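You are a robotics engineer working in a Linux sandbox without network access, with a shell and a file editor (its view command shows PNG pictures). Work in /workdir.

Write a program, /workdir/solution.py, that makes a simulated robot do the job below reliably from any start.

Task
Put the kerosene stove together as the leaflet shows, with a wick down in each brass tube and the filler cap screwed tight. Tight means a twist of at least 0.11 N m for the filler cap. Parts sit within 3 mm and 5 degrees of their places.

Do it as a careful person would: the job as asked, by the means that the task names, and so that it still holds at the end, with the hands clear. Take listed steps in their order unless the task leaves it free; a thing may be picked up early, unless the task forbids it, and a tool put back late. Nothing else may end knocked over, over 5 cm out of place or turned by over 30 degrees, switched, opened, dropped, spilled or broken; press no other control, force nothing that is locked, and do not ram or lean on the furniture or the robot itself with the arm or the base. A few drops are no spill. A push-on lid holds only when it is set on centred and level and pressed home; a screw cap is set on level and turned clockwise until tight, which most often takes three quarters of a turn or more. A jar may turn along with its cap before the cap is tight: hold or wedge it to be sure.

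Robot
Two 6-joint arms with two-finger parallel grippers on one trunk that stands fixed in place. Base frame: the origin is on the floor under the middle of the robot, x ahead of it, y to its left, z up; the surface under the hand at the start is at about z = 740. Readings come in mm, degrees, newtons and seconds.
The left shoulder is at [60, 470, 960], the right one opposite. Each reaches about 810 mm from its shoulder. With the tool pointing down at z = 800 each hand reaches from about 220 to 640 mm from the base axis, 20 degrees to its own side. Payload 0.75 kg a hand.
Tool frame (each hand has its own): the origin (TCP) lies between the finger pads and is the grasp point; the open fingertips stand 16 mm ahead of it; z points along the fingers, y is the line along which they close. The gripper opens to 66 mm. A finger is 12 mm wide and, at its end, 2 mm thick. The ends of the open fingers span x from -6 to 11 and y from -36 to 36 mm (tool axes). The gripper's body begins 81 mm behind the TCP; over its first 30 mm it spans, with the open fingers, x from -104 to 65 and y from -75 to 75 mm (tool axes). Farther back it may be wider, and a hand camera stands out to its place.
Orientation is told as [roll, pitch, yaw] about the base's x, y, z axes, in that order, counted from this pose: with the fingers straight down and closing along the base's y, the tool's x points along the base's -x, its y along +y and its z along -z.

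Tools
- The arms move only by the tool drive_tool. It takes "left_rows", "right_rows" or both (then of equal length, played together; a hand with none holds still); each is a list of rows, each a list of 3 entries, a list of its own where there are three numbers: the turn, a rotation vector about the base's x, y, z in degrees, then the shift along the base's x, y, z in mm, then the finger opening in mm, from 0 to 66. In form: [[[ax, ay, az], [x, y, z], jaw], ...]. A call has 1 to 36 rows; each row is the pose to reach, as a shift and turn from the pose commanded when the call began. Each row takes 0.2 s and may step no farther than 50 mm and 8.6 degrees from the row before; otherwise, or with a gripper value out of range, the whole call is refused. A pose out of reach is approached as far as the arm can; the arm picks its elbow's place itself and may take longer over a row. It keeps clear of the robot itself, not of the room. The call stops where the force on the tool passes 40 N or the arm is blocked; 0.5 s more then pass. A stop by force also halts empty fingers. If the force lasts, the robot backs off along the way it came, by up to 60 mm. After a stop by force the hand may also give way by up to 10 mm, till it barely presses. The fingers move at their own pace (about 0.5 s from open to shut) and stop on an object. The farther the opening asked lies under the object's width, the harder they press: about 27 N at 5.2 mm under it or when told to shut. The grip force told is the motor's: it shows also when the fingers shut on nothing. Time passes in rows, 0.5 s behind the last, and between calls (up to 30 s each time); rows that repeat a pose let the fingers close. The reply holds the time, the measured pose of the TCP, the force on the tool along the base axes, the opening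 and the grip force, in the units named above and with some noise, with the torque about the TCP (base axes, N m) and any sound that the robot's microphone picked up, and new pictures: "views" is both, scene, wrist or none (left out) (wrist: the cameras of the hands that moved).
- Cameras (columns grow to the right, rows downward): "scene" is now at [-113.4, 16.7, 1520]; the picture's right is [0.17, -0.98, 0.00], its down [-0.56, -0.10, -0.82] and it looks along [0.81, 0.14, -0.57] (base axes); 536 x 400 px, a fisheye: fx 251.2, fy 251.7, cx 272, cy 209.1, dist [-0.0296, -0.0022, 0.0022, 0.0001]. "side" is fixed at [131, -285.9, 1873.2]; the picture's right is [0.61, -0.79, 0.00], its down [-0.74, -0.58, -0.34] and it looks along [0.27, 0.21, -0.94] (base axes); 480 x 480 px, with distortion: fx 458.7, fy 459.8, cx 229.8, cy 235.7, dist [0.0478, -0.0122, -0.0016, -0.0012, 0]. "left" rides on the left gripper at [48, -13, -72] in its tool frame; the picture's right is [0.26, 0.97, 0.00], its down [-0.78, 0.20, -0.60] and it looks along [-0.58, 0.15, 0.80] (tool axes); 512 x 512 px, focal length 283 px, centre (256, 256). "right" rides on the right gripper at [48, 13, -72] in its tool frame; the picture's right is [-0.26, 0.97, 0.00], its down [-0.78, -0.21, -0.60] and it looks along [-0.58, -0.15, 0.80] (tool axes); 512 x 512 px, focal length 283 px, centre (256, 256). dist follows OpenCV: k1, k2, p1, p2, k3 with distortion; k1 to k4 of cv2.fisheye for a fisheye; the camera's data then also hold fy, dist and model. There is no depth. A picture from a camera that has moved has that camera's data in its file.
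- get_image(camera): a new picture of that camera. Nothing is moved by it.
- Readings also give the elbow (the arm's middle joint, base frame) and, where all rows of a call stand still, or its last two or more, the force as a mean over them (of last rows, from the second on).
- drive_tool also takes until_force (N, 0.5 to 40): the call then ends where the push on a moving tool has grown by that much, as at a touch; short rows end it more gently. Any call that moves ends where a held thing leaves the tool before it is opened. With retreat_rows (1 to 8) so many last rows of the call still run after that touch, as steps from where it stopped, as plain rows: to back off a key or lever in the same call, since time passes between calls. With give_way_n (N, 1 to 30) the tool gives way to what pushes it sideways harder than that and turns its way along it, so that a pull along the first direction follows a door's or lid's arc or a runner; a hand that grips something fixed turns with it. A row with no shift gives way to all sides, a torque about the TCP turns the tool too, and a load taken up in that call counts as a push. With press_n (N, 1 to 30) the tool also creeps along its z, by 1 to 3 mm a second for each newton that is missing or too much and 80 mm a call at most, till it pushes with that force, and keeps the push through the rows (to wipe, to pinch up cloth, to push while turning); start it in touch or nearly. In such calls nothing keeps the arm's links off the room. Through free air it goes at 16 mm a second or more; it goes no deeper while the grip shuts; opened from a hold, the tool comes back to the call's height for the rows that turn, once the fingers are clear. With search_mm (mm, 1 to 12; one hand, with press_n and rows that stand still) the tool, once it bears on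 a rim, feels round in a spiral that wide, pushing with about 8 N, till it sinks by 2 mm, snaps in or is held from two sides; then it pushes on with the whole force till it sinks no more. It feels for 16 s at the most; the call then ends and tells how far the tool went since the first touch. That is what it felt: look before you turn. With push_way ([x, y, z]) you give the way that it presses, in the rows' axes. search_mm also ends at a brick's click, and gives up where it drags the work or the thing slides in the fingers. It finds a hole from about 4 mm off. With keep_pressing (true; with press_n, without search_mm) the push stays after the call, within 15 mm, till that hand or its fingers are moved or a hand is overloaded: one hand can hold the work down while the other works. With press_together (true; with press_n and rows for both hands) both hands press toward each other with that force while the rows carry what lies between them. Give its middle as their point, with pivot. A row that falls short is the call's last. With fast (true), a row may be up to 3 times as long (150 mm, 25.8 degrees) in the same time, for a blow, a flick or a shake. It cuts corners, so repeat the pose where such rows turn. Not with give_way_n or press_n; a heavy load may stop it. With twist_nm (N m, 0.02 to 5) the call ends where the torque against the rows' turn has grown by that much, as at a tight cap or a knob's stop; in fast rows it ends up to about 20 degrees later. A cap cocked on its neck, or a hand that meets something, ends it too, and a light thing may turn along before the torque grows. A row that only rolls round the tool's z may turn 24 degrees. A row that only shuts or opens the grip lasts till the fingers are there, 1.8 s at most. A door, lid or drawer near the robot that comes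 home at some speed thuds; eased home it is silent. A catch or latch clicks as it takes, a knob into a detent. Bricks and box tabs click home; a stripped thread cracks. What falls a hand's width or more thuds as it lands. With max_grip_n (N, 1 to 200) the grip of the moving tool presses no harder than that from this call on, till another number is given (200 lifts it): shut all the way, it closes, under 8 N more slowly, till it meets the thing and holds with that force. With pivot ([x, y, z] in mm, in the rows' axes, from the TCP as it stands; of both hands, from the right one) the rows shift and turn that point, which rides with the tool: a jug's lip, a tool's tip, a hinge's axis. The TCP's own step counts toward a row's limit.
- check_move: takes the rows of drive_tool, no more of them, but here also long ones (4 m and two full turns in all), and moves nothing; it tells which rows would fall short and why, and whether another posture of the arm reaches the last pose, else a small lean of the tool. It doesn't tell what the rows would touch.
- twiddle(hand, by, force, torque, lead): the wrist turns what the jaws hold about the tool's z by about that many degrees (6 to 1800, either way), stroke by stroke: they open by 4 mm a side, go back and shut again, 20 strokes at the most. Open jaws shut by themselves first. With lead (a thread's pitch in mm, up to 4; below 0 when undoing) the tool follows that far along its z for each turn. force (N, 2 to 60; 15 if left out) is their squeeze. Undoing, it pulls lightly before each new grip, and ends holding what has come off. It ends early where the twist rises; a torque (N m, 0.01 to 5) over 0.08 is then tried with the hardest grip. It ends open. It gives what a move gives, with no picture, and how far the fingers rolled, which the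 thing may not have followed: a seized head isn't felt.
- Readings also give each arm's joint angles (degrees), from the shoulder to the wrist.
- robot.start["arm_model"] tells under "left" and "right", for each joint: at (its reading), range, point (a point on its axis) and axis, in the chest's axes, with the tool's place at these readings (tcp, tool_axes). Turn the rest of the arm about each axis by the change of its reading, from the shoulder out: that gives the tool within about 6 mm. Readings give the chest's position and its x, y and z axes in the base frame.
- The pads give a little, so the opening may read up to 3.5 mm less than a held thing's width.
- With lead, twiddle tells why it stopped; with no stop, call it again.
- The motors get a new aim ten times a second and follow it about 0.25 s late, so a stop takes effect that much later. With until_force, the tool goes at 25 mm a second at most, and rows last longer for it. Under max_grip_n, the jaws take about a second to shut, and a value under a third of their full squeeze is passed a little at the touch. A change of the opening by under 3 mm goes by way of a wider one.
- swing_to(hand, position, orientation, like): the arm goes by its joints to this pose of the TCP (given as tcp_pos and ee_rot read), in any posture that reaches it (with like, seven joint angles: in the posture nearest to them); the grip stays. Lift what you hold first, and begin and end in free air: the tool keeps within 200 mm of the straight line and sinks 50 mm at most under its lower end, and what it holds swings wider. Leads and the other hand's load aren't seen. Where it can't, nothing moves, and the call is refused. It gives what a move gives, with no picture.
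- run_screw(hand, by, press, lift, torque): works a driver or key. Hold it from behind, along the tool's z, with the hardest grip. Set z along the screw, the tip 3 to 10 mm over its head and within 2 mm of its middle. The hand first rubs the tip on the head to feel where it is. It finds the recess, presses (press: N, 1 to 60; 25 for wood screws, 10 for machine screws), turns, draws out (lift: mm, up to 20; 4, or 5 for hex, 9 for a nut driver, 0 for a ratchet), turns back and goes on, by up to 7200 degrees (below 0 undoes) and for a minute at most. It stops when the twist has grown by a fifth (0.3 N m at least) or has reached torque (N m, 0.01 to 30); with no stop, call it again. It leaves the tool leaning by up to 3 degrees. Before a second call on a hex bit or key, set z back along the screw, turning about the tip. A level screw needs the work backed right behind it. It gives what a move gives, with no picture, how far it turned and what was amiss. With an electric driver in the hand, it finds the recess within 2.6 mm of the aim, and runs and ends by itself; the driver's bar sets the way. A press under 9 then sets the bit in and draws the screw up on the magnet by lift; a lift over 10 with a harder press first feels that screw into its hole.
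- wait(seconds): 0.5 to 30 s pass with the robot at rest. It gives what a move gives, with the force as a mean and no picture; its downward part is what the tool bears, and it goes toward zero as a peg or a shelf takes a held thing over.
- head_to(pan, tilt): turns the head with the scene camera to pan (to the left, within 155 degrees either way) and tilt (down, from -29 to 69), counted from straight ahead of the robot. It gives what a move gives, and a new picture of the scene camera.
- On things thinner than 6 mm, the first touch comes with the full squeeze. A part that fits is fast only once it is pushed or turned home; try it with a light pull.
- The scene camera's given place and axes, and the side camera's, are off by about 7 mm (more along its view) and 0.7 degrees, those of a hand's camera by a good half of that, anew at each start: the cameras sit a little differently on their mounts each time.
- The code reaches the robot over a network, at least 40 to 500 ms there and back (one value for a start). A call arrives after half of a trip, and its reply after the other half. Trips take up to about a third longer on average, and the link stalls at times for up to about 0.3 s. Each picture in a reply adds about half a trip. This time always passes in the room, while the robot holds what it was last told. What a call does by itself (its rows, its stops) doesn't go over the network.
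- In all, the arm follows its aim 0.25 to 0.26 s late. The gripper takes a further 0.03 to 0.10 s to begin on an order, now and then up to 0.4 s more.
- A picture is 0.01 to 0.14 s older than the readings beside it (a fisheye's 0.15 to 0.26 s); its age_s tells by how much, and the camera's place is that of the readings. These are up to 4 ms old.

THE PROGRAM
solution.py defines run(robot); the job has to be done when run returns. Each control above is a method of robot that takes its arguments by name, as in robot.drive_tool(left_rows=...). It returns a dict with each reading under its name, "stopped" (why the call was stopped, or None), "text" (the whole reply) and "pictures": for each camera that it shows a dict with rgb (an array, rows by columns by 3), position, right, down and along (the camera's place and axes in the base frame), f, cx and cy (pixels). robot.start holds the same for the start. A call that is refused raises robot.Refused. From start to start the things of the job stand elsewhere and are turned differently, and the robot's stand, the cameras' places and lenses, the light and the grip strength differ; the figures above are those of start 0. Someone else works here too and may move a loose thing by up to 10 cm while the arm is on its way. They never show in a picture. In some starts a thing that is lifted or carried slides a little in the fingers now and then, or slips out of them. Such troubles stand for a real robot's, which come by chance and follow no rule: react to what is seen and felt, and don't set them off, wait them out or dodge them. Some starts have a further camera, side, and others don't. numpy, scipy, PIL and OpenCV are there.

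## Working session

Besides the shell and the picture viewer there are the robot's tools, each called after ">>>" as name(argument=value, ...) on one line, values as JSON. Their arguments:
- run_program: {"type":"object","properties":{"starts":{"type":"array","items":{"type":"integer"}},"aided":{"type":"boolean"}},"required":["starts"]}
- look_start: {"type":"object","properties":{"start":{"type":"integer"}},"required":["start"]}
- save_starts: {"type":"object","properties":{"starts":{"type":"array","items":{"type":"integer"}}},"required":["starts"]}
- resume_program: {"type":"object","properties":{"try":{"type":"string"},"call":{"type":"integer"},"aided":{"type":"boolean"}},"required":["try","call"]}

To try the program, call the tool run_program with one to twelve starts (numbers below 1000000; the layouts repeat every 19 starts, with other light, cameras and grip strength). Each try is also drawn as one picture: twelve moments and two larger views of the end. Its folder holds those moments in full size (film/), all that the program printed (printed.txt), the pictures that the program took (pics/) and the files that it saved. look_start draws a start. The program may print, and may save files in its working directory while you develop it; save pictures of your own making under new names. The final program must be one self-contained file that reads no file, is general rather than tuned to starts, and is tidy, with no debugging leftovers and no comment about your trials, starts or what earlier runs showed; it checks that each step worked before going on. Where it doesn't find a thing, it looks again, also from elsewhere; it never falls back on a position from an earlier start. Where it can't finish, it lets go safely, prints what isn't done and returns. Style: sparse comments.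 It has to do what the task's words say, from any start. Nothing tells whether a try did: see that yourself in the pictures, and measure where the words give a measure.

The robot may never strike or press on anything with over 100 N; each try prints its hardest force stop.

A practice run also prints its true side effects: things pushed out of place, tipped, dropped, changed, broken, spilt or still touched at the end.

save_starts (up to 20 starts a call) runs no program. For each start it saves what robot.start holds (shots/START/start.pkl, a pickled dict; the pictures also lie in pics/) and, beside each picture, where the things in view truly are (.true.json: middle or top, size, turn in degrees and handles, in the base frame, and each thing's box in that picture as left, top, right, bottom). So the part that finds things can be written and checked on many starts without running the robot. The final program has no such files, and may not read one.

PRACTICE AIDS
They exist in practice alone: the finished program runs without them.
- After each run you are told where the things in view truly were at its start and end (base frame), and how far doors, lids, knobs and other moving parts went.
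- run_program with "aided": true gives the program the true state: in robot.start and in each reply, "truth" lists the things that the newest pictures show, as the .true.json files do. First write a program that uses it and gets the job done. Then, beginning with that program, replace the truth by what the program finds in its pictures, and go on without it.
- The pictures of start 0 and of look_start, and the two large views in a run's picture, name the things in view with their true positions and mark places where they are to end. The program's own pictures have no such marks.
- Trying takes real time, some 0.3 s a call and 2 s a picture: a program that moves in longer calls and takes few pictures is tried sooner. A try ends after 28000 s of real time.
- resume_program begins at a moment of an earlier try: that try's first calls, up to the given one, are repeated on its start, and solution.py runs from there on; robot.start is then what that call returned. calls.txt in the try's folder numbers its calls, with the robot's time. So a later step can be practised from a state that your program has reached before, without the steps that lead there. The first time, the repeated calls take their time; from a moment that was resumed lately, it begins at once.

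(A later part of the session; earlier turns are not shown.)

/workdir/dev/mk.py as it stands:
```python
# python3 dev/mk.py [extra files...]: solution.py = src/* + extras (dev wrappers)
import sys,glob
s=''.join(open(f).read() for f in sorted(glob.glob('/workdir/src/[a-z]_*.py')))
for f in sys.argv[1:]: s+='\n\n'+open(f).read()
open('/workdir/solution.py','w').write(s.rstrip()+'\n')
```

```bash
cd /workdir; cat src/h_motion.py src/i_search.py src/j_plan.py
```

```text
# ---------------------------------------------------------------- moving among the things

CLUTTER = 130  # no way across the table goes lower than this, as not all that stands there is known


class Trouble(Exception):
    """A step did not work."""


class Lost(Trouble):
    """A search of the whole table was in vain."""


def load_balls(frame, shape):
    points = [(x, y, 0) + polar(r, angle, z) for x, y, r, low, high, _ in shape.body
              for z in (low, high) for angle in range(0, 360, 20 if r > 20 else 90)]
    return np.pad(apply(frame, points), ((0, 0), (0, 1)))


def raised(frame, height):
    return shift(z=max(height - frame[2, 3], 0)) @ frame


def clearance(frame, balls, solids):
    return gap(np.c_[apply(frame, balls[:, :3]), balls[:, 3]], solids)


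def room_for(thing, frame, solids):
    """How far a thing standing at this pose would be from the solids."""
    balls = np.array([(x, y, 20, r) for x, y, r, _, _, _ in thing.shape.body])
    return clearance(frame, balls, solids) if len(solids) else math.inf


class Motion(World):
    def __init__(self, robot):
        super().__init__(robot)
        self.bounds, self.edge = {}, 0.0

    def bodies(self, *ignored):
        return [body for thing in self.present() if thing not in ignored and thing.carrier not in (*self.arms, *ignored)
                for body in move_solids(thing.pose(), thing.shape.body)]

    def obstacles(self, *ignored, floor=-6, crowd=()):
        return np.array([solid(MIDDLE, 3000, 0, TABLE + floor), *self.bounds.values(), *self.bodies(*ignored), *crowd])

    def route(self, arm, goal):
        """The lowest way to a pose that is clear: up, across by the joints, and down."""
        crowd = self.other(arm).columns(self.other(arm).q)
        balls, start, solids = hand_balls(arm.side, arm.opening), arm.tool(), self.obstacles(crowd=crowd)
        if arm.held:
            balls = np.vstack([balls, load_balls(arm.held.local(), arm.held.shape)])
        high = solids if norm((goal - start)[:2, 3]) < 80 else self.obstacles(floor=CLUTTER, crowd=crowd)

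        def room(path, among=solids):
            return min(clearance(arm.tool(q), balls, among) for q in path)

        ends, options = min(room([arm.q, arm.joints(goal)]), 8), []
        for height in np.arange(max(start[2, 3], goal[2, 3]), 1200, 20):
            up, down = arm.straight(raised(start, height)), arm.straight(goal, raised(goal, height))
            over = arm.joints(raised(goal, height))
            across = list(np.linspace(up[-1], over, int(np.abs(over - up[-1]).max() / 3) + 2))
            options.append((min(room(across, high) - 20, room(up + down) - ends + 2), up + [over] + down))
            if options[-1][0] >= 0:
                break
        spare, path = max(options, key=lambda option: option[0])
        if spare < -12:
            raise Trouble("no clear way for the %s arm" % arm.name)
        return path

    @staticmethod
    def move(arm, path, *how):
        stopped = arm.follow(path, *how)
        if stopped:
            raise Trouble("the %s arm was stopped: %s" % (arm.name, stopped))

    def travel(self, arm, goal):
        self.park(self.other(arm))
        self.move(arm, self.route(arm, goal))

    def park(self, arm):
        if arm.tool()[1, 3] * arm.side > -490 or arm.tool()[2, 3] < 1050:
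            self.move(arm, self.route(arm, pointing((330, -arm.side * 520, 1080), 0, 10)))

    def vantage(self, arm, target, distance, swing=0.0, tilts=(0, 12, 24, 36), crowd=()):
        """A pose in reach from which the hand's camera sees a place from that far, or as near as can be."""
        solids, balls = self.obstacles(floor=CLUTTER, crowd=crowd), hand_balls(arm.side, 66)
        for farther, tilt in itertools.product(range(0, 600, 25), tilts):
            tool = pointing((0, 0, 0), bearing(target - arm.shoulder) + swing, tilt)
            sight = tool @ camera_mount(arm.side)
            tool[:3, 3] = target - apply(sight, unit(np.array([0, -0.25, 1])) * (distance + farther))
            if arm.strain(tool) < 0.8 and clearance(tool, balls, solids) > 30:
                return tool
        raise Trouble("the %s arm cannot look there" % arm.name)

    def watch(self, holder, goal):
        """Brings the free hand to where it sees the held thing from the side as the holder goes down to a pose."""
        arm, thing, options = self.other(holder), holder.held, []
        frame, crowd = goal @ thing.local(), holder.columns(holder.q) + holder.columns(holder.joints(goal))
        focus, bodies = frame[:3, 3] + (0, 0, thing.shape.height / 2 + 15), self.bodies()
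        for swing, tilt in itertools.product(range(-45, 46, 15), (35, 20)):
            with contextlib.suppress(Trouble):
                tool = self.vantage(arm, focus, 210 + thing.shape.height / 2, swing, [tilt], crowd)
                eye = (tool @ arm.camera())[:3, 3]
                rows, shown = thing.shape.outline(apply(inv(frame), eye))
                shade = np.mean([hidden(apply(shift(z=up) @ frame, rows[shown, :3]), eye, bodies) for up in (0, 20)])
                abreast = abs(unit((focus - eye)[:2]) @ goal[:2, 1])
                options.append((norm(focus - eye) / 100 + 4 * shade - 3 * abreast - tilt / 60, tool))
        if not options:
            raise Trouble("the %s arm cannot look there" % arm.name)
        arm.jaw = 66
        self.move(arm, self.route(arm, min(options, key=lambda option: option[0])[1]))


# ---------------------------------------------------------------- finding things

WORK_AREA = (220, 740), (-565, 605)


class Search(Motion):
    def sweep(self, view, thing):
        """Poses on the table at which a picture may show a thing, the likeliest first."""
        camera, peaks, fits = view.camera(self.belief.x), [], []
        back, tile = inv(camera), (camera[2, 3] - TABLE) / 6
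        thing.carrier = None
        guess = self.guess(view, thing)
        guess.spread = np.diag([0, 0, 0, tile / 2, tile / 2, 0]) ** 2
        for x, y in itertools.product(*(np.arange(low + tile / 2, high, tile) for low, high in WORK_AREA)):
            if view.picture.open_at(view.picture.project(apply(back, [(x, y, TABLE)])))[0]:
                for angle in range(0, thing.period or 1, 20):
                    guess.frame = back @ shift(x, y, TABLE) @ spin(angle)
                    peaks += guess.scan(2.5 if thing.period else 1.5, 1.15, 1, points=80)
        spread, others = np.diag([0.1, 0.1, 8 if thing.period else 0, 8, 8, 1]) ** 2, self.bodies(thing)
        for _, peak in sorted(peaks, key=lambda peak: -peak[0]):
            if len(fits) < 16 and room_for(thing, camera @ peak, others) > -12:
                fits.append(Fit(view.picture, guess.shape, peak, spread, True, guess.screens).refine((3, 2, 2)))
        fits.sort(key=lambda fit: -fit.support / max(fit.count, 0.45 * len(guess.shape.rows)))
        frames = [camera @ fit.frame for fit in fits if fit.score > 0.2]
        return [frame for i, frame in enumerate(frames) if all(norm((frame - f)[:2, 3]) > 30 for f in frames[:i])]

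    def recognize(self, view, thing, frame):
        """Tries a thing in all its turns near a pose, and keeps it if it shows; its last heading breaks a tie."""
        def guess_at(angle):
            thing.stand(shift(*frame[:3, 3]) @ spin(angle), 14, 8)
            return self.guess(view, thing)

        def facing(fit):
            return bearing((view.camera(self.belief.x) @ fit.frame)[:3, 0])

        def rank(fit):
            return fit.merit() - (0 if thing.heading is None else abs(wrap(facing(fit) - thing.heading)) / 12)

        guesses = [guess_at(bearing(frame[:3, 0]) + angle) for angle in range(0, thing.period or 1, 30)]
        best = max(map(best_fit, guesses), key=Fit.merit)
        if thing.period:
            best = max((best.turned(angle).refine([5]) for angle in range(0, thing.period, 5)), key=Fit.merit)
            best = max(best.refine(), best_fit(guess_at(facing(best))), key=Fit.merit)
            best = max((best.turned(angle).refine((2, 2)) for angle in range(0, 360, thing.period)), key=rank)
        fit = guess_at(facing(best))
        fit.frame = best.frame
        thing.known = fit.refine((3, 2, 2)).count > 0.15 * len(fit.shape.rows) and self.accept(view, thing, fit, 0.45)
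        return thing.known

    def lookout(self, place, distance, swing=0.0):
        """A picture of a place, by the nearer of the empty hands."""
        arm = min(self.arms, key=lambda arm: norm(place - arm.shoulder) + 1000 * (arm.held is not None))
        arm.jaw = arm.jaw if arm.held else 66
        self.travel(arm, self.vantage(arm, place, distance, swing))
        return self.view(arm)

    def overview(self):
        for arm in self.arms:
            self.park(arm)
        return View(self.robot.head_to(pan=0, tilt=48)["pictures"]["scene"], error=self.head_error)

    def find(self, thing, overview=None):
        """Takes a close look at each place that the head's camera, and then a hand's, suggests."""
        thing.known = False
        spots = [np.array([x, y, TABLE]) for y in (0, -250, 250, -480, 480) for x in (380, 580)]
        for spot in [None] + spots:
            view = (overview or self.overview()) if spot is None else self.lookout(spot, 420)
            for frame in self.sweep(view, thing)[:3]:
                thing.stand(frame, 14)
                target = thing.place + (0, 0, thing.shape.height / 2)
                if self.recognize(self.lookout(target, 220 + thing.shape.height / 2), thing, frame):
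                    return self.fence()
        raise Lost("the %s is nowhere to be seen" % thing.name)

    def fence(self):
        """Keeps the hands off the leaflet behind the tank and off whatever stands beyond the stove's parts."""
        if self.tank.known:
            self.bounds.setdefault("leaflet", solid(self.tank.place + (500, 0, 0), 300, 0, TABLE + 270))
        if all(thing.known for thing in self.things[:7]):
            self.edge = max(self.edge, *(thing.place[1] + 85 for thing in self.things[:7]))
            self.bounds["beyond"] = solid((400, self.edge + 3000), 3000, 0, TABLE + CLUTTER)

    def look(self, arm, *needed):
        """Checks the things that the hand is to work on, and those that stand near it."""
        view, tool = self.view(arm), arm.tool()[:3, 3]
        for thing in self.present():
            if thing not in needed and thing.carrier is None and norm((thing.place - tool)[:2]) < 250:
                if len(self.guess(view, thing).visible()) > 0.45 * len(thing.shape.rows):
                    self.track(view, thing, 0.25)
        for thing in needed:
            self.track(view, thing, 0.3)
        return view

    def track(self, view, thing, least):
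        thing.nudge(0.1)
        if self.match(view, thing, least) is False:
            thing.nudge(5)
            if not self.match(view, thing, least + 0.1):
                thing.known = False
                raise Trouble("the %s is not where it was" % thing.name)

    def calibrate(self, arm):
        """Learns the errors of an arm and its camera from several views of the table."""
        views, arm.jaw = [], 66
        for distance, swing in ((330, 0), (280, 35), (280, -35), (240, 0)):
            self.travel(arm, self.vantage(arm, self.tank.place + (0, 0, 90), distance, swing))
            views.append(self.view(arm))
            if len(views) == 3:
                self.calibrate_mount(views)
            for thing in self.present():
                if thing.carrier is None and thing is not self.tank:
                    if len(self.guess(views[-1], thing).visible()) > 40:
                        self.match(views[-1], thing, 0.5)
            if not self.match(views[-1], self.tank):
                self.find(self.tank)

    def survey(self):
        for arm in self.arms:
            self.move(arm, [arm.joints(pointing((*arm.tool()[:2, 3], 1060), 0, 10))])
        overview = self.overview()
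        for thing in self.things[:7]:
            if not thing.known:
                self.find(thing, overview)
        for arm in self.arms:
            self.calibrate(arm)
        return True


# ---------------------------------------------------------------- which hand, and how

EASY, POSSIBLE = 0.9, 1.15
CAP_LOOSE, CAP_HOME, CAP_PITCH = 65.0, 59.0, 2.0

# grips: tool poses in the part's frame. jaws: the openings to go round it, while holding it, and to let it go.
# fall, entry, rise: the heights over a seat at which it is let go, leaves its guide, and clears all else.
Handling = collections.namedtuple("Handling", "grips jaws seats fall entry rise")
Choice = collections.namedtuple("Choice", "cost arm grip angle")
NO_CHOICE = Choice(math.inf, None, None, 0)


def cheapest(choices):
    return min([NO_CHOICE, *choices], key=lambda choice: choice.cost)


def grasp(point, tilt):
    return pointing(point, 0, tilt) @ shift(*-PAD)


def wall_grips(radius, height):
    return [grasp((0, side * radius, height), tilt) @ shift(x=-tilt / 20)
            for tilt in (0, 15, 25, 35) for side in (1, -1)]


def fin_grips():
    return [spin(fin - 90 * side) @ grasp((0, side * 60, 9.2 + tilt / 12), tilt) @ shift(x=-tilt / 12)
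            for tilt in (0, 12, 25) for side in (1, -1) for fin in (30, 90)]


def towed(frame, post, step):
    """Where the tank slides to when one post is drawn a short way."""
    lever = frame[:3, :3] @ post
    swing = np.cross(lever, step) / (107 ** 2 + lever @ lever)
    return shift(*step - np.cross(swing, lever)) @ frame @ spin(math.degrees(swing[2]))


class Planner(Search):
    def __init__(self, robot):
        super().__init__(robot)
        burner = [shift(z=92)]
        wick = Handling([grasp((0, 0, 48), tilt) for tilt in (0, 15, 25, 35, 45)], (24, 8.3, 20),
                        [shift(*tube[:2], 72) for tube in TUBES], 18, 32, 58)
        self.handling = {
            self.cap: Handling([grasp((0, 0, 11), tilt) for tilt in (0, 10, 20, 30)], (44, 28.5, 40),
                               [shift(*NECK[:2], CAP_LOOSE)], -2, 7, 45),
            self.narrow: Handling([grasp((0, 0, 69), tilt) for tilt in (0, 15, 25, 35)], (66, 54.6, 64),
                                  burner, -1, 11, 48),
            self.wide: Handling(wall_grips(47, 69), (18, 2.4, 10), burner, -1, 11, 90),
            self.shield: Handling(wall_grips(61.8, 85), (18, 2.4, 10), burner, -1, 11, 115),
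            self.support: Handling(fin_grips(), (52, 35.6, 46), [shift(z=190)], 2, 12, 35),
            **{thing: wick for thing in self.wicks}}

    @staticmethod
    def effort(arm, tool, balls, rise, solids, limit=EASY):
        """How hard it is for a hand to come straight down to a pose; infinite where it should not try."""
        if norm(apply(tool, (0, 0, -HAND)) - arm.shoulder) > REACH + 25:
            return math.inf
        strain = max(arm.strain(tool), arm.strain(shift(z=rise) @ tool))
        if strain > limit:
            return math.inf
        squeeze = max(0, 12 - min(clearance(shift(z=h) @ tool, balls, solids) for h in (0, rise / 3, rise))) / 10
        twist = abs(wrap(bearing(-tool[:3, 0]) - bearing(tool[:3, 3] - arm.shoulder)))
        tilt = 180 - lean(tool)
        return strain ** 2 + squeeze ** 2 + twist / 1000 + tilt / 120 if squeeze < limit else math.inf

    def best_turn(self, arm, thing, frame, grip, opening, rise, solids, limit=EASY):
        balls = hand_balls(arm.side, opening)
        return cheapest(Choice(self.effort(arm, frame @ spin(angle) @ grip, balls, rise, solids, limit),
                               arm, grip, angle) for angle in range(0, 360, thing.period or 10))

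    def turn_at(self, arm, thing, seat, grip, solids, limit=EASY):
        way = self.handling[thing]
        return self.best_turn(arm, thing, shift(z=way.fall) @ seat, grip, way.jaws[2], way.rise - way.fall, solids, limit)

    def ways_to_take(self, thing, frame):
        """The best turn for each hand and grip, for a thing standing at this pose."""
        way, solids = self.handling[thing], self.obstacles(thing)
        return [self.best_turn(arm, thing, frame, grip, way.jaws[0], 45, solids)
                for arm in self.arms for grip in way.grips]

    def ways_to_seat(self, thing, seat):
        way, solids = self.handling[thing], self.obstacles(thing)
        return [self.turn_at(arm, thing, self.tank.pose() @ seat, grip, solids)
                for arm in self.arms for grip in way.grips]

    @staticmethod
    def both(takes, puts):
        """The best of the ways to take a thing that also serve to put it down."""
        return cheapest(take._replace(cost=take.cost + put.cost) for take, put in zip(takes, puts))

    def pair(self, things, seats):
        """The next thing and its seat, with the ways to take and to seat it; the hardest seat goes first."""
        takes = [self.ways_to_take(thing, thing.pose()) for thing in things]
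        puts = [self.ways_to_seat(things[0], seat) for seat in seats]
        costs = np.array([[min(self.both(take, put).cost, 9 + min(cheapest(take).cost, 9) + min(cheapest(put).cost, 9))
                           for put in puts] for take in takes])
        i, k = min(zip(*linear_sum_assignment(costs)),
                   key=lambda at: costs[at] if costs[at] >= 9 else -cheapest(puts[at[1]]).cost)
        return things[i], seats[k], takes[i], puts[k]

    def stopover(self, thing, arrival, puts):
        """A free spot on the table where a thing can change hands or grip, and the way to bring it there."""
        others = [*self.bounds.values(), *self.bodies(thing)]
        spots = [shift(x, y, TABLE) for x in range(300, 520, 25) for y in range(-250, 260, 25)]
        rooms = [room_for(thing, spot, others) for spot in spots]
        ranks = [max(norm(spot[:3, 3] - arm.shoulder) for arm in self.arms) - 3 * min(room, 60)
                 for spot, room in zip(spots, rooms)]
        best, tried = (NO_CHOICE, None), []
        for i in np.argsort(ranks):
            if rooms[i] > 12 and len(tried) < 8 and all(norm(spots[i] - spot) > 45 for spot in tried):
                tried.append(spots[i])
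                there = self.ways_to_take(thing, spots[i])
                first = arrival(spots[i], there)
                onward = (self.both(there, puts) if puts else cheapest(there)).cost
                first = first._replace(cost=first.cost + onward + 5 / min(rooms[i], 50))
                best = min(best, (first, spots[i]), key=lambda option: option[0].cost)
        if not best[0].arm:
            raise Trouble("the %s is out of reach" % thing.name)
        return best

    def strokes(self):
        """How to turn the cap: a choice whose angle begins a stroke, and the stroke's length."""
        best, solids = (NO_CHOICE, 0), self.obstacles(self.cap)
        frame = self.tank.pose() @ shift(*NECK[:2], 61)
        for arm, grip in itertools.product(self.arms, self.handling[self.cap].grips):
            balls = hand_balls(arm.side, 40)
            costs = [self.effort(arm, frame @ spin(angle) @ grip, balls, 20, solids) for angle in range(0, 360, 10)]
            for first, steps in itertools.product(range(36), range(2, 7)):
                cost = max(costs[first - k] for k in range(steps + 1)) + 7 / steps + (steps < 4)
                if cost < best[0].cost:
                    best = Choice(cost, arm, grip, 10 * first), 10 * steps
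        return best

    def haul(self, seat, arms):
        """How to draw the tank by a post so that a seat comes nearer to one of these arms: a choice, post and shift."""
        tank, others, options = self.tank.pose(), [*self.bounds.values(), *self.bodies(self.tank)], []
        least = min(room_for(self.tank, tank, others) - 1, 15)

        def remoteness(frame):
            return min(norm((frame @ seat)[:2, 3] - arm.shoulder[:2]) for arm in arms)

        for k, heading in itertools.product(range(3), range(0, 360, 15)):
            frame = tank
            for length in range(10, 130, 10):
                frame = towed(frame, POSTS[k], polar(10, heading))
                if room_for(self.tank, frame, others) < least or frame[0, 3] < 360:
                    break
                options.append((max(remoteness(frame), remoteness(tank) - 70) + 0.15 * length, k, heading, length))
        solids = self.obstacles()
        for value, k, heading, length in sorted(options):
            if value > remoteness(tank) - 5:
                break
            post, move, choices = tank @ shift(*POSTS[k]), polar(length, heading), []
            beside = solids[np.hypot(*(solids[:, :2] - post[:2, 3]).T) > 1]
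            for arm, tilt, angle in itertools.product(self.arms, (0, 15), range(0, 360, 15)):
                grip, balls = grasp((0, 0, 178), tilt), hand_balls(arm.side, 40)
                tool = post @ spin(angle) @ grip
                cost = self.effort(arm, tool, balls, 40, beside) + self.effort(arm, shift(*move) @ tool, balls, 40, others)
                choices.append(Choice(cost, arm, shift(*POSTS[k]) @ spin(angle) @ grip, 0))
            if cheapest(choices).arm:
                return cheapest(choices), POSTS[k], move
        return None
```

```bash
cd /workdir; cat src/k_steps.py src/l_job.py; python3 dev/mk.py dev/trace.py; python3 -c "import solution"; rm -f log.txt snaps.pkl
```

```text
# ---------------------------------------------------------------- the steps

OVER_TANK = TABLE + 235


class Steps(Planner):
    def __init__(self, robot):
        super().__init__(robot)
        self.seated, self.turned = {}, 0.0

    def reach_down(self, arm, goal, opening, *guides):
        """Brings the open fingers down to goal(), correcting by what the camera shows on the way."""
        arm.jaw = opening
        self.travel(arm, raised(shift(z=60) @ goal(), OVER_TANK))
        self.look(arm, *guides)
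        self.travel(arm, shift(z=28) @ goal())
        self.look(arm, *guides)
        arm.settle(shift(z=20) @ goal(), 0.8)
        self.move(arm, arm.straight(goal()), 10)
        self.look(arm, *guides)
        arm.settle(goal(), 0.8, 3)

    def holds(self, arm, thing):
        return arm.opening > 0.8 and abs(arm.opening - self.handling[thing].jaws[1]) < 4

    def gauge(self, arm, *guides):
        """Finds how the held thing sits in the fingers, with the cameras of both hands."""
        thing = arm.held
        if not self.holds(arm, thing):
            raise Trouble("the %s has slipped" % thing.name)
        side, own = self.look(self.other(arm), *guides), self.look(arm, *guides)
        thing.doubt(thing.sliding(4, 2))
        if not self.match(side, thing):
            thing.doubt(thing.sliding(12, 5))
            if not self.match(side, thing):
                raise Trouble("the %s does not sit in the fingers as it should" % thing.name)
        self.match(own, thing)

    def take(self, thing, choice):
        arm, grip = choice.arm, spin(choice.angle) @ choice.grip
        self.reach_down(arm, lambda: thing.pose() @ grip, self.handling[thing].jaws[0], thing.carrier or thing)
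        arm.set_jaw(0)
        if not self.holds(arm, thing):
            raise Trouble("the fingers missed the %s" % thing.name)
        if thing.carrier:
            thing.carrier.nudge(1)
        gripped = inv(arm.tool()) @ thing.pose()
        centred = shift(y=-apply(gripped @ grip, PAD)[1]) @ gripped
        thing.put(arm, centred, (0.8, 0.8, 0.8 * (thing.period > 0), 0.6, 0.6, 1))
        arm.held = thing
        self.move(arm, arm.straight(shift(z=45) @ arm.tool()), 15)
        if not self.holds(arm, thing):
            raise Trouble("the %s has slipped" % thing.name)

    def lower(self, arm, target, way, *guides):
        """Sets the held thing down at target(), measuring it against its goal on the way."""
        thing = arm.held

        def goal(height):
            return shift(z=height) @ target() @ inv(thing.local())

        self.travel(arm, goal(max(way.rise, (OVER_TANK - 15 - target()[2, 3]) * len(guides))))
        if guides:
            self.look(arm, *guides)
            self.move(arm, arm.straight(goal(way.rise)), 20)
        self.watch(arm, goal(way.fall))
        self.gauge(arm, *guides)
        if math.isinf(self.effort(arm, goal(way.fall), hand_balls(arm.side, way.jaws[2]), 20, self.obstacles(), 1.25)):
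            raise Trouble("the %s has turned in the fingers" % thing.name)
        arm.settle(goal(way.rise), 2, 2)
        self.move(arm, arm.straight(goal(way.entry + 8)), 20)
        arm.settle(goal(way.entry + 8), 1, 3)
        self.gauge(arm, *guides)
        arm.settle(goal(way.entry + 7), 0.5)
        for height in (max(way.entry - 3, 3), way.fall):
            self.move(arm, arm.straight(goal(height)), 5, True)
        for guide in guides:
            guide.nudge(0.5)
        self.gauge(arm, *guides)
        miss = inv(target()) @ thing.pose()
        if miss[2, 3] > max(way.entry - 4.5, 4) or norm(miss[:2, 3]) > 3.5 or lean(miss) > 5:
            raise Trouble("the %s does not go down into its place" % thing.name)

    def let_go(self, arm, opening):
        arm.set_jaw(opening)
        arm.held = None
        self.move(arm, arm.straight(shift(z=40) @ arm.tool()), 15)

    def set_aside(self, arm, spot):
        thing = arm.held
        try:
            self.lower(arm, lambda: spot, self.handling[thing]._replace(fall=-2, entry=0, rise=35))
        except Trouble:
            if not self.holds(arm, thing):
                raise
            self.travel(arm, shift(z=20) @ spot @ inv(thing.local()))
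            arm.follow(arm.straight(spot @ inv(thing.local())), 5, True)
        thing.stand(thing.pose(), 2, 2)
        self.let_go(arm, self.handling[thing].jaws[2])

    def set_in(self, arm, seat, angle):
        thing, way = arm.held, self.handling[arm.held]
        self.lower(arm, lambda: self.tank.pose() @ seat @ spin(angle), way, self.tank)
        thing.put(self.tank, seat, [0] * 6)
        self.let_go(arm, way.jaws[2])
        self.check_seat(thing, seat, self.other(arm))

    def check_seat(self, thing, seat, arm):
        """Makes sure that a thing sits in its seat, with more pictures from elsewhere if the first leaves a doubt."""
        self.seated.pop(thing, None)
        place, shown = apply(self.tank.pose() @ seat, (0, 0, thing.shape.height / 2)), False
        for swing in (None, 0, 40, -40):
            thing.put(self.tank, seat, [0] * 6)
            view = self.view(arm) if swing is None else self.lookout(place, 200, swing)
            self.track(view, self.tank, 0.3)
            thing.doubt(play(4, 4, 3 * (thing.period > 0), 2, 2, 4))
            shown = self.match(view, thing)
            miss = inv(seat) @ thing.local()
            if shown and abs(miss[2, 3] + 1) < 4 and norm(miss[:2, 3]) < 3.5 and lean(miss) < 4:
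                thing.put(self.tank, seat, [0] * 6)
                self.seated[thing] = seat
                return
        thing.known = bool(shown)
        raise Trouble("the %s does not sit in its place" % thing.name)

    def tow(self, seat, arms):
        """Draws the tank nearer by one of its posts, if there is room for that."""
        plan = self.haul(seat, arms)
        if plan:
            (_, arm, grip, _), post, move = plan
            self.reach_down(arm, lambda: self.tank.pose() @ grip, 40, self.tank)
            arm.set_jaw(0)
            if abs(arm.opening - 14.5) > 4:
                raise Trouble("the fingers missed the post")
            frame, start = self.tank.pose(), arm.tool()
            self.tank.known = False
            self.move(arm, arm.straight(shift(*move) @ start), 5, True)
            for _ in range(10):
                frame = towed(frame, post, (arm.tool() - start)[:3, 3] * (0.1, 0.1, 0))
            self.let_go(arm, 40)
            self.tank.stand(frame, 8)
            if not self.recognize(self.lookout(frame[:3, 3] + (0, 0, 90), 300), self.tank, frame):
                raise Trouble("the tank is not where it was drawn to")
        return bool(plan)

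    def screw(self, choice, length):
        """Turns the cap stroke by stroke until it has stopped the hand several times over."""
        arm, stops = choice.arm, 0

        def tool(angle, press=0.0):
            return self.cap_frame() @ shift(z=-press) @ spin(choice.angle - angle) @ choice.grip

        self.reach_down(arm, lambda: tool(0), 40, self.tank)
        for stroke in itertools.count(1):
            arm.set_jaw(0)
            if not self.holds(arm, self.cap):
                raise Trouble("the fingers missed the filler cap")
            before = arm.tool()
            stopped = arm.follow([arm.joints(tool(angle, 1.5)) for angle in range(5, length + 1, 5)], 40, True,
                                 twist_nm=0.22 if stops == 1 else 0.15)
            angle = max(wrap(bearing(before[:3, 1]) - bearing(arm.tool()[:3, 1])), 0)
            stops = stops + 1 if stopped or stops == 1 else 0
            self.turned += angle
            self.tank.nudge(0.7)
            self.cap.offset = inv(self.tank.pose()) @ self.cap_frame()
            arm.set_jaw(40)
            if stops == 3 or self.turned > 2500:
                break
            self.move(arm, [arm.joints(tool(back)) for back in np.linspace(angle, 0, 5)[1:]], 40)
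            if stroke % 3 == 0 or stopped:
                self.look(arm, self.tank)
            arm.settle(tool(0), 0.8, 2)
        self.let_go(arm, 40)
        self.check_seat(self.cap, shift(*NECK[:2], CAP_HOME), arm)
        if stops < 3:
            raise Trouble("the filler cap does not get tight")

    def cap_frame(self):
        return self.tank.pose() @ shift(*NECK[:2], max(CAP_HOME, CAP_LOOSE - CAP_PITCH * self.turned / 360))


# ---------------------------------------------------------------- the job

class Job(Steps):
    def __init__(self, robot):
        super().__init__(robot)
        self.tight = False

    def advance(self, things):
        """One move toward having these things on the tank; true when they all are."""
        waiting = [thing for thing in things if thing not in self.seated]
        if not waiting:
            return True
        taken = [self.seated[thing] for thing in things if thing in self.seated]
        seats = [seat for seat in self.handling[waiting[0]].seats if not any(seat is other for other in taken)]
        holder = next((arm for arm in self.arms if arm.held), None)
        if holder:
            self.unload(holder, seats)
            return False
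        thing, seat, takes, puts = self.pair(waiting, seats)
        direct, taker = self.both(takes, puts), cheapest(takes).arm
        if direct.arm:
            self.take(thing, direct)
            self.unload(direct.arm, [seat])
        elif not taker:
            raise Trouble("the %s is out of reach" % thing.name)
        elif not cheapest(puts).arm:
            if not self.tow(seat, [taker]) and not self.tow(seat, self.arms):
                raise Trouble("the place of the %s is out of reach" % thing.name)
        elif len(waiting) < 3 or not self.tow(seat, [taker]):
            choice, spot = self.stopover(thing, lambda _, there: self.both(takes, there), puts)
            self.take(thing, choice)
            self.unload(choice.arm, [], spot)
        return False

    def unload(self, arm, seats, spot=None):
        """Puts the held thing into the best of the seats, or else on the table."""
        thing, grip, solids = arm.held, inv(arm.held.local()), self.obstacles()

        def on_table(frame, _=None):
            return self.best_turn(arm, thing, frame, grip, self.handling[thing].jaws[2], 45, solids, POSSIBLE)

        choice, seat = min(((self.turn_at(arm, thing, self.tank.pose() @ seat, grip, solids, POSSIBLE), seat)
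                            for seat in seats), key=lambda option: option[0].cost, default=(NO_CHOICE, None))
        if choice.arm:
            return self.set_in(arm, seat, choice.angle)
        if spot is None or not on_table(spot).arm:
            _, spot = self.stopover(thing, on_table, None)
        self.set_aside(arm, spot @ spin(on_table(spot).angle))

    def tighten(self):
        if self.advance([self.cap]) and not self.tight:
            choice, length = self.strokes()
            if length >= 40 or not self.tow(shift(*NECK), self.arms):
                if not choice.arm:
                    raise Trouble("the filler cap is out of reach")
                self.screw(choice, length)
                self.tight = True
        return self.tight

    def recover(self):
        """Lifts the hands straight up and finds again what has moved."""
        for arm in self.arms:
            if arm.held and not self.holds(arm, arm.held):
                arm.held.known, arm.held = False, None
            if not arm.held and arm.jaw == 0:
                arm.set_jaw(min(arm.opening + 12, 66))
            if arm.tool()[2, 3] < OVER_TANK + 60:
                arm.follow(arm.straight(raised(arm.tool(), OVER_TANK + 80)), 15)
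        for thing in self.things:
            if not thing.known:
                self.find(thing)

    def persist(self, step):
        """Repeats a step until it reports that it is done, and recovers from troubles on the way."""
        troubles, shaken = 0, False
        for _ in range(40):
            try:
                if shaken:
                    self.recover()
                shaken = False
                if step():
                    return
            except (Trouble, self.robot.Refused) as trouble:
                print("Trouble:", trouble)
                troubles, shaken = troubles + 1 + 3 * isinstance(trouble, Lost), True
                if troubles > 7:
                    break
        raise Trouble("no way to go on")

    def withdraw(self):
        """Puts down what is still held and takes the hands away."""
        for arm in sorted(self.arms, key=lambda arm: not arm.held):
            with contextlib.suppress(Trouble, self.robot.Refused):
                if arm.held:
                    self.unload(arm, [])
            with contextlib.suppress(Trouble, self.robot.Refused):
                if arm.jaw == 0:
                    self.let_go(arm, min(arm.opening + 12, 66))
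                self.park(arm)

    def work(self):
        steps = [("find the parts", self.survey), ("screw the filler cap tight", self.tighten)]
        steps += [("put in the " + name, functools.partial(self.advance, things)) for name, things in (
            ("wicks", self.wicks), ("narrow sleeve", [self.narrow]), ("wide sleeve", [self.wide]),
            ("heat shield", [self.shield]), ("pan support", [self.support]))]
        try:
            while steps:
                self.persist(steps[0][1])
                steps.pop(0)
        except Trouble:
            pass
        self.withdraw()
        print("Not done: " + "; ".join(name for name, _ in steps) if steps else "The stove is put together.")


def run(robot):
    Job(robot).work()
```

>>> run_program(starts=[3,9,12,26], aided=true)

```text
start 3: the program ran to its end; ended at 572 s after 157 calls; force stops 0; side effects: none; picture: runs/021_start3/film.png
truly, at the start (base frame, mm): stove tank middle [545.0, -99.0, 841.0], turned -86.0 degrees; stove wick middle [352.0, 142.0, 774.0], turned -108.0 degrees; stove wick middle [340.0, 108.0, 774.0], turned -108.0 degrees; stove wick middle [329.0, 74.0, 774.0], turned -108.0 degrees; stove wick middle [389.0, 130.0, 774.0], turned -108.0 degrees; stove wick middle [378.0, 96.0, 774.0], turned -108.0 degrees; stove wick middle [367.0, 62.0, 774.0], turned -108.0 degrees; narrow pierced sleeve middle [362.0, -192.0, 776.0], turned 170.0 degrees; wide pierced sleeve middle [463.0, 316.0, 778.0], turned -102.0 degrees; heat shield middle [583.0, 144.0, 786.0], turned -8.0 degrees; pan support middle [523.0, -413.0, 751.0], turned 35.0 degrees; filler cap middle [368.0, 235.0, 748.0], turned 52.0 degrees; wick block middle [359.0, 102.0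, 753.0], turned -108.0 degrees
truly, at the end (base frame, mm): stove tank middle [565.0, -191.0, 841.0], turned -86.0 degrees; stove wick middle [352.0, 142.0, 774.0], turned -108.0 degrees; stove wick middle [340.0, 108.0, 774.0], turned -108.0 degrees; stove wick middle [329.0, 74.0, 774.0], turned -108.0 degrees; stove wick middle [389.0, 130.0, 774.0], turned -108.0 degrees; stove wick middle [378.0, 96.0, 774.0], turned -108.0 degrees; stove wick middle [367.0, 62.0, 774.0], turned -108.0 degrees; narrow pierced sleeve middle [362.0, -192.0, 776.0], turned 170.0 degrees; wide pierced sleeve middle [463.0, 316.0, 778.0], turned -102.0 degrees; heat shield middle [583.0, 144.0, 786.0], turned -8.0 degrees; pan support middle [523.0, -413.0, 751.0], turned 35.0 degrees; filler cap middle [368.0, 235.0, 748.0], turned 52.0 degrees; wick block middle [359.0, 102.0, 753.0], turned -108.0 degrees
Trouble: the left arm cannot look there
Trouble: the left arm cannot look there
Trouble: the left arm cannot look there
Trouble: the left arm cannot look there
Trouble: the left arm cannot look there
Trouble: the left arm cannot look there
Trouble: the left arm cannot look there
Trouble: the left arm cannot look there
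Not done: find the parts; screw the filler cap tight; put in the wicks; put in the narrow sleeve; put in the wide sleeve; put in the heat shield; put in the pan support

start 9: the program ran to its end; ended at 507 s after 126 calls; force stops 0; side effects: none; picture: runs/021_start9/film.png
truly, at the start (base frame, mm): stove tank middle [501.0, -93.0, 841.0], turned -178.0 degrees; stove wick middle [404.0, 178.0, 774.0], turned -92.0 degrees; stove wick middle [403.0, 142.0, 774.0], turned -92.0 degrees; stove wick middle [401.0, 106.0, 774.0], turned -92.0 degrees; stove wick middle [444.0, 176.0, 774.0], turned -92.0 degrees; stove wick middle [443.0, 140.0, 774.0], turned -92.0 degrees; stove wick middle [441.0, 104.0, 774.0], turned -92.0 degrees; narrow pierced sleeve middle [317.0, 1.0, 776.0], turned -74.0 degrees; wide pierced sleeve middle [507.0, 351.0, 778.0], turned 158.0 degrees; heat shield middle [576.0, 160.0, 786.0], turned -86.0 degrees; pan support middle [572.0, -382.0, 751.0], turned -93.0 degrees; filler cap middle [449.0, 244.0, 748.0], turned -114.0 degrees; wick block middle [423.0, 141.0, 753.0], turned -92.0 degrees
truly, at the end (base frame, mm): stove tank middle [501.0, -93.0, 841.0], turned -178.0 degrees; stove wick middle [404.0, 178.0, 774.0], turned -92.0 degrees; stove wick middle [403.0, 142.0, 774.0], turned -92.0 degrees; stove wick middle [401.0, 106.0, 774.0], turned -92.0 degrees; stove wick middle [444.0, 177.0, 774.0], turned -92.0 degrees; stove wick middle [443.0, 141.0, 774.0], turned -92.0 degrees; stove wick middle [441.0, 105.0, 774.0], turned -92.0 degrees; narrow pierced sleeve middle [317.0, 1.0, 776.0], turned -74.0 degrees; wide pierced sleeve middle [507.0, 351.0, 778.0], turned 158.0 degrees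; heat shield middle [576.0, 160.0, 786.0], turned -86.0 degrees; pan support middle [572.0, -382.0, 751.0], turned -93.0 degrees; filler cap middle [490.0, 53.0, 748.0], turned -143.0 degrees; steaming tube middle [505.0, 560.0, 802.0], turned -90.0 degrees; tube cap middle [394.0, 486.0, 755.0], turned -90.0 degrees; tube cap middle [382.0, 578.0, 755.0], turned -90.0 degrees; tube cap middle [370.0, 670.0, 755.0], turned -90.0 degrees
Trouble: the filler cap does not sit in the fingers as it should
Trouble: the filler cap does not sit in the fingers as it should
Trouble: the filler cap does not sit in the fingers as it should
Trouble: the filler cap does not sit in the fingers as it should
Trouble: the filler cap does not sit in the fingers as it should
Trouble: the filler cap does not sit in the fingers as it should
Trouble: the filler cap has turned in the fingers
Trouble: the filler cap is out of reach
Not done: screw the filler cap tight; put in the wicks; put in the narrow sleeve; put in the wide sleeve; put in the heat shield; put in the pan support

start 12: the program ran to its end; ended at 1737 s after 623 calls; force stops 0; side effects: none; picture: runs/021_start12/film.png
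truly, at the start (base frame, mm): stove tank middle [507.0, 17.0, 841.0], turned -87.0 degrees; stove wick middle [325.0, 323.0, 774.0], turned -89.0 degrees; stove wick middle [326.0, 287.0, 774.0], turned -89.0 degrees; stove wick middle [326.0, 251.0, 774.0], turned -89.0 degrees; stove wick middle [365.0, 324.0, 774.0], turned -89.0 degrees; stove wick middle [366.0, 288.0, 774.0], turned -89.0 degrees; stove wick middle [366.0, 252.0, 774.0], turned -89.0 degrees; narrow pierced sleeve middle [330.0, -78.0, 776.0], turned -95.0 degrees; wide pierced sleeve middle [522.0, 455.0, 778.0], turned -92.0 degrees; heat shield middle [515.0, 254.0, 786.0], turned -114.0 degrees; pan support middle [431.0, -249.0, 751.0], turned -168.0 degrees; filler cap middle [274.0, 187.0, 748.0], turned 153.0 degrees; wick block middle [346.0, 288.0, 753.0], turned -89.0 degrees; steaming tube middle [455.0, 660.0, 802.0], turned -90.0 degrees; tube cap middle [344.0, 586.0, 755.0], turned -90.0 degrees; steaming tube middle [560.0, 630.0, 802.0], turned -90.0 degrees
truly, at the end (base frame, mm): stove tank middle [504.0, 21.0, 841.0], turned -89.0 degrees; stove wick middle [328.0, 323.0, 774.0], turned -89.0 degrees; stove wick middle [329.0, 287.0, 774.0], turned -89.0 degrees; stove wick middle [503.0, 56.0, 840.0], turned -35.0 degrees; stove wick middle [533.0, 5.0, 840.0], turned -60.0 degrees; stove wick middle [504.0, -13.0, 840.0], turned -66.0 degrees; stove wick middle [350.0, 148.0, 768.0], turned -177.0 degrees; narrow pierced sleeve middle [330.0, -78.0, 776.0], turned -95.0 degrees; wide pierced sleeve middle [522.0, 455.0, 778.0], turned -92.0 degrees; heat shield middle [515.0, 254.0, 786.0], turned -114.0 degrees; pan support middle [431.0, -249.0, 751.0],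 turned -168.0 degrees; filler cap middle [412.0, 20.0, 807.0], turned -126.0 degrees; tube cap middle [344.0, 586.0, 755.0], turned -90.0 degrees; steaming tube middle [455.0, 660.0, 802.0], turned -90.0 degrees; tube cap middle [332.0, 678.0, 755.0], turned -90.0 degrees; steaming tube middle [560.0, 630.0, 802.0], turned -90.0 degrees
Trouble: the filler cap does not go down into its place
Trouble: the filler cap does not go down into its place
Trouble: the filler cap does not go down into its place
Trouble: the wick does not go down into its place
Trouble: the wick does not go down into its place
Trouble: the wick does not sit in the fingers as it should
Trouble: the wick does not go down into its place
Trouble: the wick does not sit in the fingers as it should
Trouble: the wick does not sit in the fingers as it should
Trouble: the wick does not go down into its place
Trouble: the wick does not sit in the fingers as it should
Not done: put in the wicks; put in the narrow sleeve; put in the wide sleeve; put in the heat shield; put in the pan support

start 26: the program ran to its end; ended at 487 s after 138 calls; force stops 0; side effects: none; picture: runs/021_start26/film.png
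truly, at the start (base frame, mm): stove tank middle [542.0, -93.0, 841.0], turned -84.0 degrees; stove wick middle [451.0, 235.0, 774.0], turned -117.0 degrees; stove wick middle [435.0, 203.0, 774.0], turned -117.0 degrees; stove wick middle [418.0, 171.0, 774.0], turned -117.0 degrees; stove wick middle [487.0, 217.0, 774.0], turned -117.0 degrees; stove wick middle [470.0, 185.0, 774.0], turned -117.0 degrees; stove wick middle [454.0, 153.0, 774.0], turned -117.0 degrees; narrow pierced sleeve middle [355.0, 40.0, 776.0], turned -27.0 degrees; wide pierced sleeve middle [635.0, 262.0, 778.0], turned 12.0 degrees; heat shield middle [610.0, 125.0, 786.0], turned -90.0 degrees; pan support middle [540.0, -354.0, 751.0], turned 18.0 degrees; filler cap middle [368.0, -210.0, 748.0], turned 116.0 degrees; wick block middle [452.0, 194.0, 753.0], turned -117.0 degrees; tube cap middle [394.0, 486.0, 755.0], turned -90.0 degrees; steaming tube middle [505.0, 560.0, 802.0], turned -90.0 degrees
truly, at the end (base frame, mm): stove tank middle [542.0, -93.0, 841.0], turned -84.0 degrees; stove wick middle [451.0, 235.0, 774.0], turned -117.0 degrees; stove wick middle [435.0, 203.0, 774.0], turned -117.0 degrees; stove wick middle [418.0, 171.0, 774.0], turned -117.0 degrees; stove wick middle [487.0, 217.0, 774.0], turned -117.0 degrees; stove wick middle [470.0, 185.0, 774.0], turned -117.0 degrees; stove wick middle [454.0, 153.0, 774.0], turned -117.0 degrees; narrow pierced sleeve middle [355.0, 40.0, 776.0], turned -27.0 degrees; wide pierced sleeve middle [635.0, 262.0, 778.0], turned 12.0 degrees; heat shield middle [610.0, 125.0, 786.0], turned -90.0 degrees; pan support middle [540.0, -354.0, 751.0], turned 18.0 degrees; filler cap middle [489.0, -79.0, 803.0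], turned 142.0 degrees; tube cap middle [382.0, 578.0, 755.0], turned -90.0 degrees; tube cap middle [394.0, 486.0, 755.0], turned -90.0 degrees; steaming tube middle [505.0, 560.0, 802.0], turned -90.0 degrees; tube cap middle [370.0, 670.0, 755.0], turned -90.0 degrees
Trouble: the filler cap does not sit in the fingers as it should
Trouble: the filler cap does not sit in the fingers as it should
Trouble: the filler cap does not sit in the fingers as it should
Trouble: the filler cap does not sit in the fingers as it should
Trouble: the filler cap does not sit in the fingers as it should
Trouble: the filler cap does not sit in the fingers as it should
Trouble: the filler cap does not sit in the fingers as it should
Trouble: the filler cap does not sit in the fingers as it should
Not done: screw the filler cap tight; put in the wicks; put in the narrow sleeve; put in the wide sleeve; put in the heat shield; put in the pan support
```

```bash
cd /workdir; cat dev/lg.sh dev/vv.py; grep -v "^.[0-9]*.   see" runs/021_start3/log.txt | head -50; echo ------; grep -n "" runs/021_start9/log.txt | sed -n 40,110p
```

```text
#!/bin/bash
# dev/lg.sh run from to
awk -v a=$2 -v b=$3 '{n=substr($1,2)+0; if(n>=a&&n<=b)print}' /workdir/runs/$1/log.txt | sed 's/  */ /g; s/\[ /[/g; s/-0\. /0 /g; s/ 0\. / 0 /g; s/-0\.\]/0]/g'
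# python3 dev/vv.py run cols n n n ...  (overlay pictures; 'r12' = raw picture of call 12)
import sys,cv2,numpy as np,glob
run=sys.argv[1]; cols=int(sys.argv[2]); ims=[]
for n in sys.argv[3:]:
    crop=None
    if ':' in n: n,c=n.split(':'); crop=[int(x) for x in c.split(',')]
    im=cv2.imread(f'/workdir/runs/{run}/v{int(n):04d}.jpg')
    if crop: x,y,w=crop; im=im[y:y+w,x:x+w]
    s=min(1500//cols,640); ims.append(cv2.resize(im,(s,s),interpolation=cv2.INTER_AREA if im.shape[0]>s else cv2.INTER_CUBIC))
while len(ims)%cols: ims.append(0*ims[0])
cv2.imwrite('/workdir/tmp/m.png',np.vstack([np.hstack(ims[r:r+cols]) for r in range(0,len(ims),cols)]))
[0] SURVEY
[5] FIND tank .
[7]   = recognize True [537.4 -95.6 740. ] y179 true [545.0, -99.0, 841.0] y-86.0 t0 z[740.0, 942.0]
[7] FIND heat shield .
[10]   = recognize True [586.7 162.8 740. ] y3 true [583.0, 144.0, 786.0] y-8.0 t0 z[740.0, 832.0]
[10] FIND wick block .
[12]   = recognize True [362.3 119.5 740. ] y-107 true [359.0, 102.0, 753.0] y-108.0 t0 z[740.0, 766.0]
[12] FIND pan support .
[15]   = recognize True [ 527.2 -414.5  740. ] y-178 true [523.0, -413.0, 751.0] y35.0 t0 z[740.0, 762.0]
[15] FIND wide sleeve .
[18]   = recognize True [463.3 330.  740. ] y-0 true [463.0, 316.0, 778.0] y-102.0 t0 z[740.0, 816.0]
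[18] FIND narrow sleeve .
[21]   = recognize True [ 356.4 -181.5  740. ] y-0 true [362.0, -192.0, 776.0] y170.0 t0 z[740.0, 813.0]
[21] FIND filler cap .
[24]   = recognize True [369.9 251.3 740. ] y0 true [368.0, 235.0, 748.0] y52.0 t0 z[740.0, 756.0]
[24] CALIBRATE right
[31]   TRUTH moved stove tank [545. -99. 841.] [ 565. -190.  841.] -86.0 -86.0 0
[31]   = calibrate_mount True [-0.   0.2 -0.1  1.8 -2.6  2.8]
[31] FIND tank
[35]   = recognize True [ 561.4 -184.2  740. ] y-177 true [565.0, -191.0, 841.0] y-86.0 t0 z[740.0, 942.0]
[37] CALIBRATE left
[40] TROUBLE in calibrate the left arm cannot look there
[40] RECOVER
[41] SURVEY
[45] CALIBRATE right
[51]   = calibrate_mount True [-0.1  0.2 -0.1  1.8 -2.6  2.9]
[53] CALIBRATE left
[56] TROUBLE in calibrate the left arm cannot look there
[56] RECOVER
[57] SURVEY
[61] CALIBRATE right
[67]   = calibrate_mount True [-0.   0.2 -0.1  1.8 -2.6  2.9]
[69] CALIBRATE left
[72] TROUBLE in calibrate the left arm cannot look there
[72] RECOVER
[73] SURVEY
[77] CALIBRATE right
[83]   = calibrate_mount True [-0.   0.2 -0.1  1.8 -2.6  2.9]
[85] CALIBRATE left
[88] TROUBLE in calibrate the left arm cannot look there
[88] RECOVER
[89] SURVEY
[93] CALIBRATE right
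[99]   = calibrate_mount True [-0.   0.2 -0.1  1.8 -2.6  2.9]
[101] CALIBRATE left
[104] TROUBLE in calibrate the left arm cannot look there
[104] RECOVER
[105] SURVEY
[109] CALIBRATE right
[115]   = calibrate_mount True [-0.   0.2 -0.1  1.8 -2.6  2.9]
------
40:[31]   see wick block ok 0.62/0 n41 [-0.   0.   0.   0.1 -0.3 -0.3]
41:[31]   see pan support ok 0.58/0 n53 [-0.   0.  -0.  -0.3 -0.6 -0.1]
42:[31]   see tank ok 0.66/4 n503 [ 0.1  0.1  0.1  0.2 -0.4 -0.3]
43:[31] CALIBRATE left
44:[34]   see heat shield ok 0.78/2 n78 [ 0.2 -0.2 -0.4  2.6 -1.2  0.3]
45:[34]   see pan support ok 0.59/2 n94 [ 0.1  0.1  0.2  1.   2.5 -1.2]
46:[34]   see tank ok 0.71/4 n485 [-0.   0.1 -0.1  0.9 -0.4 -0.2]
47:[36]   see heat shield ok 0.77/0 n85 [-0.1 -0.  -0.1 -0.  -0.9 -0.8]
48:[36]   see pan support ok 0.59/2 n130 [-0.  -0.2  0.3  1.7  2.1  2.2]
49:[36]   see tank ok 0.69/6 n428 [-0.3 -0.1  0.2 -0.4  0.2 -0.5]
50:[38]   = calibrate_mount True [-0.1  0.3  0.  -3.   4.7 -3.3]
51:[38]   see pan support ok 0.56/0 n187 [ 0.2 -0.1  0.   0.6  1.3  0.8]
52:[38]   see tank ok 0.71/8 n458 [ 0.2 -0.  -0.1  1.5 -1.   1. ]
53:[40]   see tank ok 0.70/2 n430 [-0.1 -0.   0.2  1.1 -0.2 -0.6]
54:[40] TAKE filler cap <1.24 left t20 a280>
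55:[42]   see wick block ok 0.79/1 n213 [-0.1  0.2  0.  -0.9 -0.7  0.7]
56:[42]   see filler cap ok 0.59/1 n24 [-0.  -0.  -0.   0.5 -1.1 -0.1]
57:[44]   see wick block ok 0.74/2 n57 [-0.   0.1  0.1  0.5 -1.6  0.6]
58:[44]   see filler cap ok 0.52/7 n54 [ 0.   0.1  0.1 -1.3 -0.9 -0.1]
59:[51]   see wick block ok 0.69/1 n63 [ 0.1  0.  -0.   0.4 -0.2  0.1]
60:[51]   see filler cap ok 0.47/1 n54 [ 0.   0.   0.  -0.3 -0.1  0. ]
61:[54]   jaw 0 op 28.8 grip 34 F[ 0.2 -0.6  0.3] T[2. 6. 1.]
62:[55] SET_IN left [91.2  0.  65. ] 280
63:[57]   see tank ok 0.74/1 n287 [-0.1 -0.   0.2 -0.2 -1.2  0.1]
64:[59]   = watch [-162.1  -31.3  130.1] t35 y85
65:[60]   see wick block ok 0.72/2 n222 [ 0.1 -0.1  0.3  1.7  2.3 -0.4]
66:[60]   see tank ok 0.58/1 n416 [-0.1 -0.1 -0.1  0.1  0.2 -0.5]
67:[61]   see tank ok 0.73/5 n153 [ 0.  -0.1 -0.   1.4 -0.4 -1.1]
68:[61]   see filler cap ok 0.61/0 n12 [ 0.6  0.1 -0.  -0.   0.6  1. ]
69:[61]   see filler cap ok 0.77/0 n34 [ 0.8  0.3  0.   0.   0.3 -0.5]
70:[61]   = gauge op 28.8 F[-4.4  4.7 -0.5] pad [-0.1 -0.7 10.6] tilt 21.4 lean 1.8 [498.    4.5 849.8] true [498.0, 0.0, 858.0] y-102.0 t0 z[849.0, 866.0]
71:[65]   see wick block ok 0.72/1 n223 [-0.   0.   0.   0.2  0.  -0.1]
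72:[65]   see tank ok 0.60/0 n381 [-0.  -0.  -0.   0.1 -0.1 -0. ]
73:[66]   see tank ok 0.71/1 n116 [ 0.   0.  -0.1  0.   0.1 -0.4]
74:[66] TROUBLE in gauge the filler cap does not sit in the fingers as it should
75:[66] RECOVER
76:[68] SET_IN left [91.2  0.  65. ] 280
77:[71]   see tank ok 0.77/2 n318 [-0.1  0.1  0.2 -0.9 -1.1  1. ]
78:[73]   = watch [-161.   -31.5  126.4] t35 y85
79:[74]   see wick block ok 0.72/1 n223 [ 0.  -0.   0.1  1.1  0.5 -0.2]
80:[74]   see tank ok 0.56/0 n407 [-0.  -0.1 -0.   0.1  0.1 -0.4]
81:[75]   see tank ok 0.71/3 n158 [ 0.1 -0.1  0.   1.   0.  -1.1]
82:[75] TROUBLE in gauge the filler cap does not sit in the fingers as it should
83:[75] RECOVER
84:[77] SET_IN left [91.2  0.  65. ] 280
85:[80]   see tank ok 0.76/1 n308 [-0.1  0.   0.1 -0.3 -0.4  0.6]
86:[82]   = watch [-157.9  -30.9  129.7] t35 y85
87:[83]   see wick block ok 0.73/1 n221 [-0.  -0.   0.1  0.7  0.4 -0.3]
88:[83]   see tank ok 0.58/1 n414 [-0.  -0.1 -0.1 -0.   0.2 -0.4]
89:[84]   see tank ok 0.73/2 n157 [ 0.  -0.1  0.   0.9 -0.1 -0.9]
90:[84] TROUBLE in gauge the filler cap does not sit in the fingers as it should
91:[84] RECOVER
92:[86] SET_IN left [91.2  0.  65. ] 280
93:[89]   see tank ok 0.74/1 n278 [-0.1  0.1  0.1 -0.6 -0.7  0.8]
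94:[91]   = watch [-160.3  -30.8  126.9] t35 y85
95:[92]   see wick block ok 0.72/1 n223 [ 0.  -0.   0.1  0.6  0.3 -0.3]
96:[92]   see tank ok 0.57/1 n410 [-0.1 -0.1 -0.   0.1 -0.1 -0.3]
97:[93]   see tank ok 0.71/2 n159 [ 0.  -0.1  0.   0.9 -0.2 -0.9]
98:[93] TROUBLE in gauge the filler cap does not sit in the fingers as it should
99:[93] RECOVER
100:[95] SET_IN left [91.2  0.  65. ] 280
101:[98]   see tank ok 0.74/1 n276 [-0.1  0.1  0.1 -0.8 -0.6  0.7]
102:[100]   = watch [-161.   -30.6  129.7] t35 y85
103:[101]   see wick block ok 0.73/0 n222 [-0.  -0.   0.   0.8  0.2 -0. ]
104:[101]   see tank ok 0.57/0 n412 [ 0.  -0.  -0.1  0.1  0.1 -0.3]
105:[102]   see tank ok 0.71/2 n147 [ 0.  -0.1  0.   0.7 -0.  -0.9]
106:[102] TROUBLE in gauge the filler cap does not sit in the fingers as it should
107:[102] RECOVER
108:[104] SET_IN left [91.2  0.  65. ] 280
109:[107]   see tank ok 0.76/1 n321 [-0.   0.1  0.1 -0.3 -0.1  0.7]
110:[109]   = watch [-160.4  -31.6  130.2] t35 y85
```

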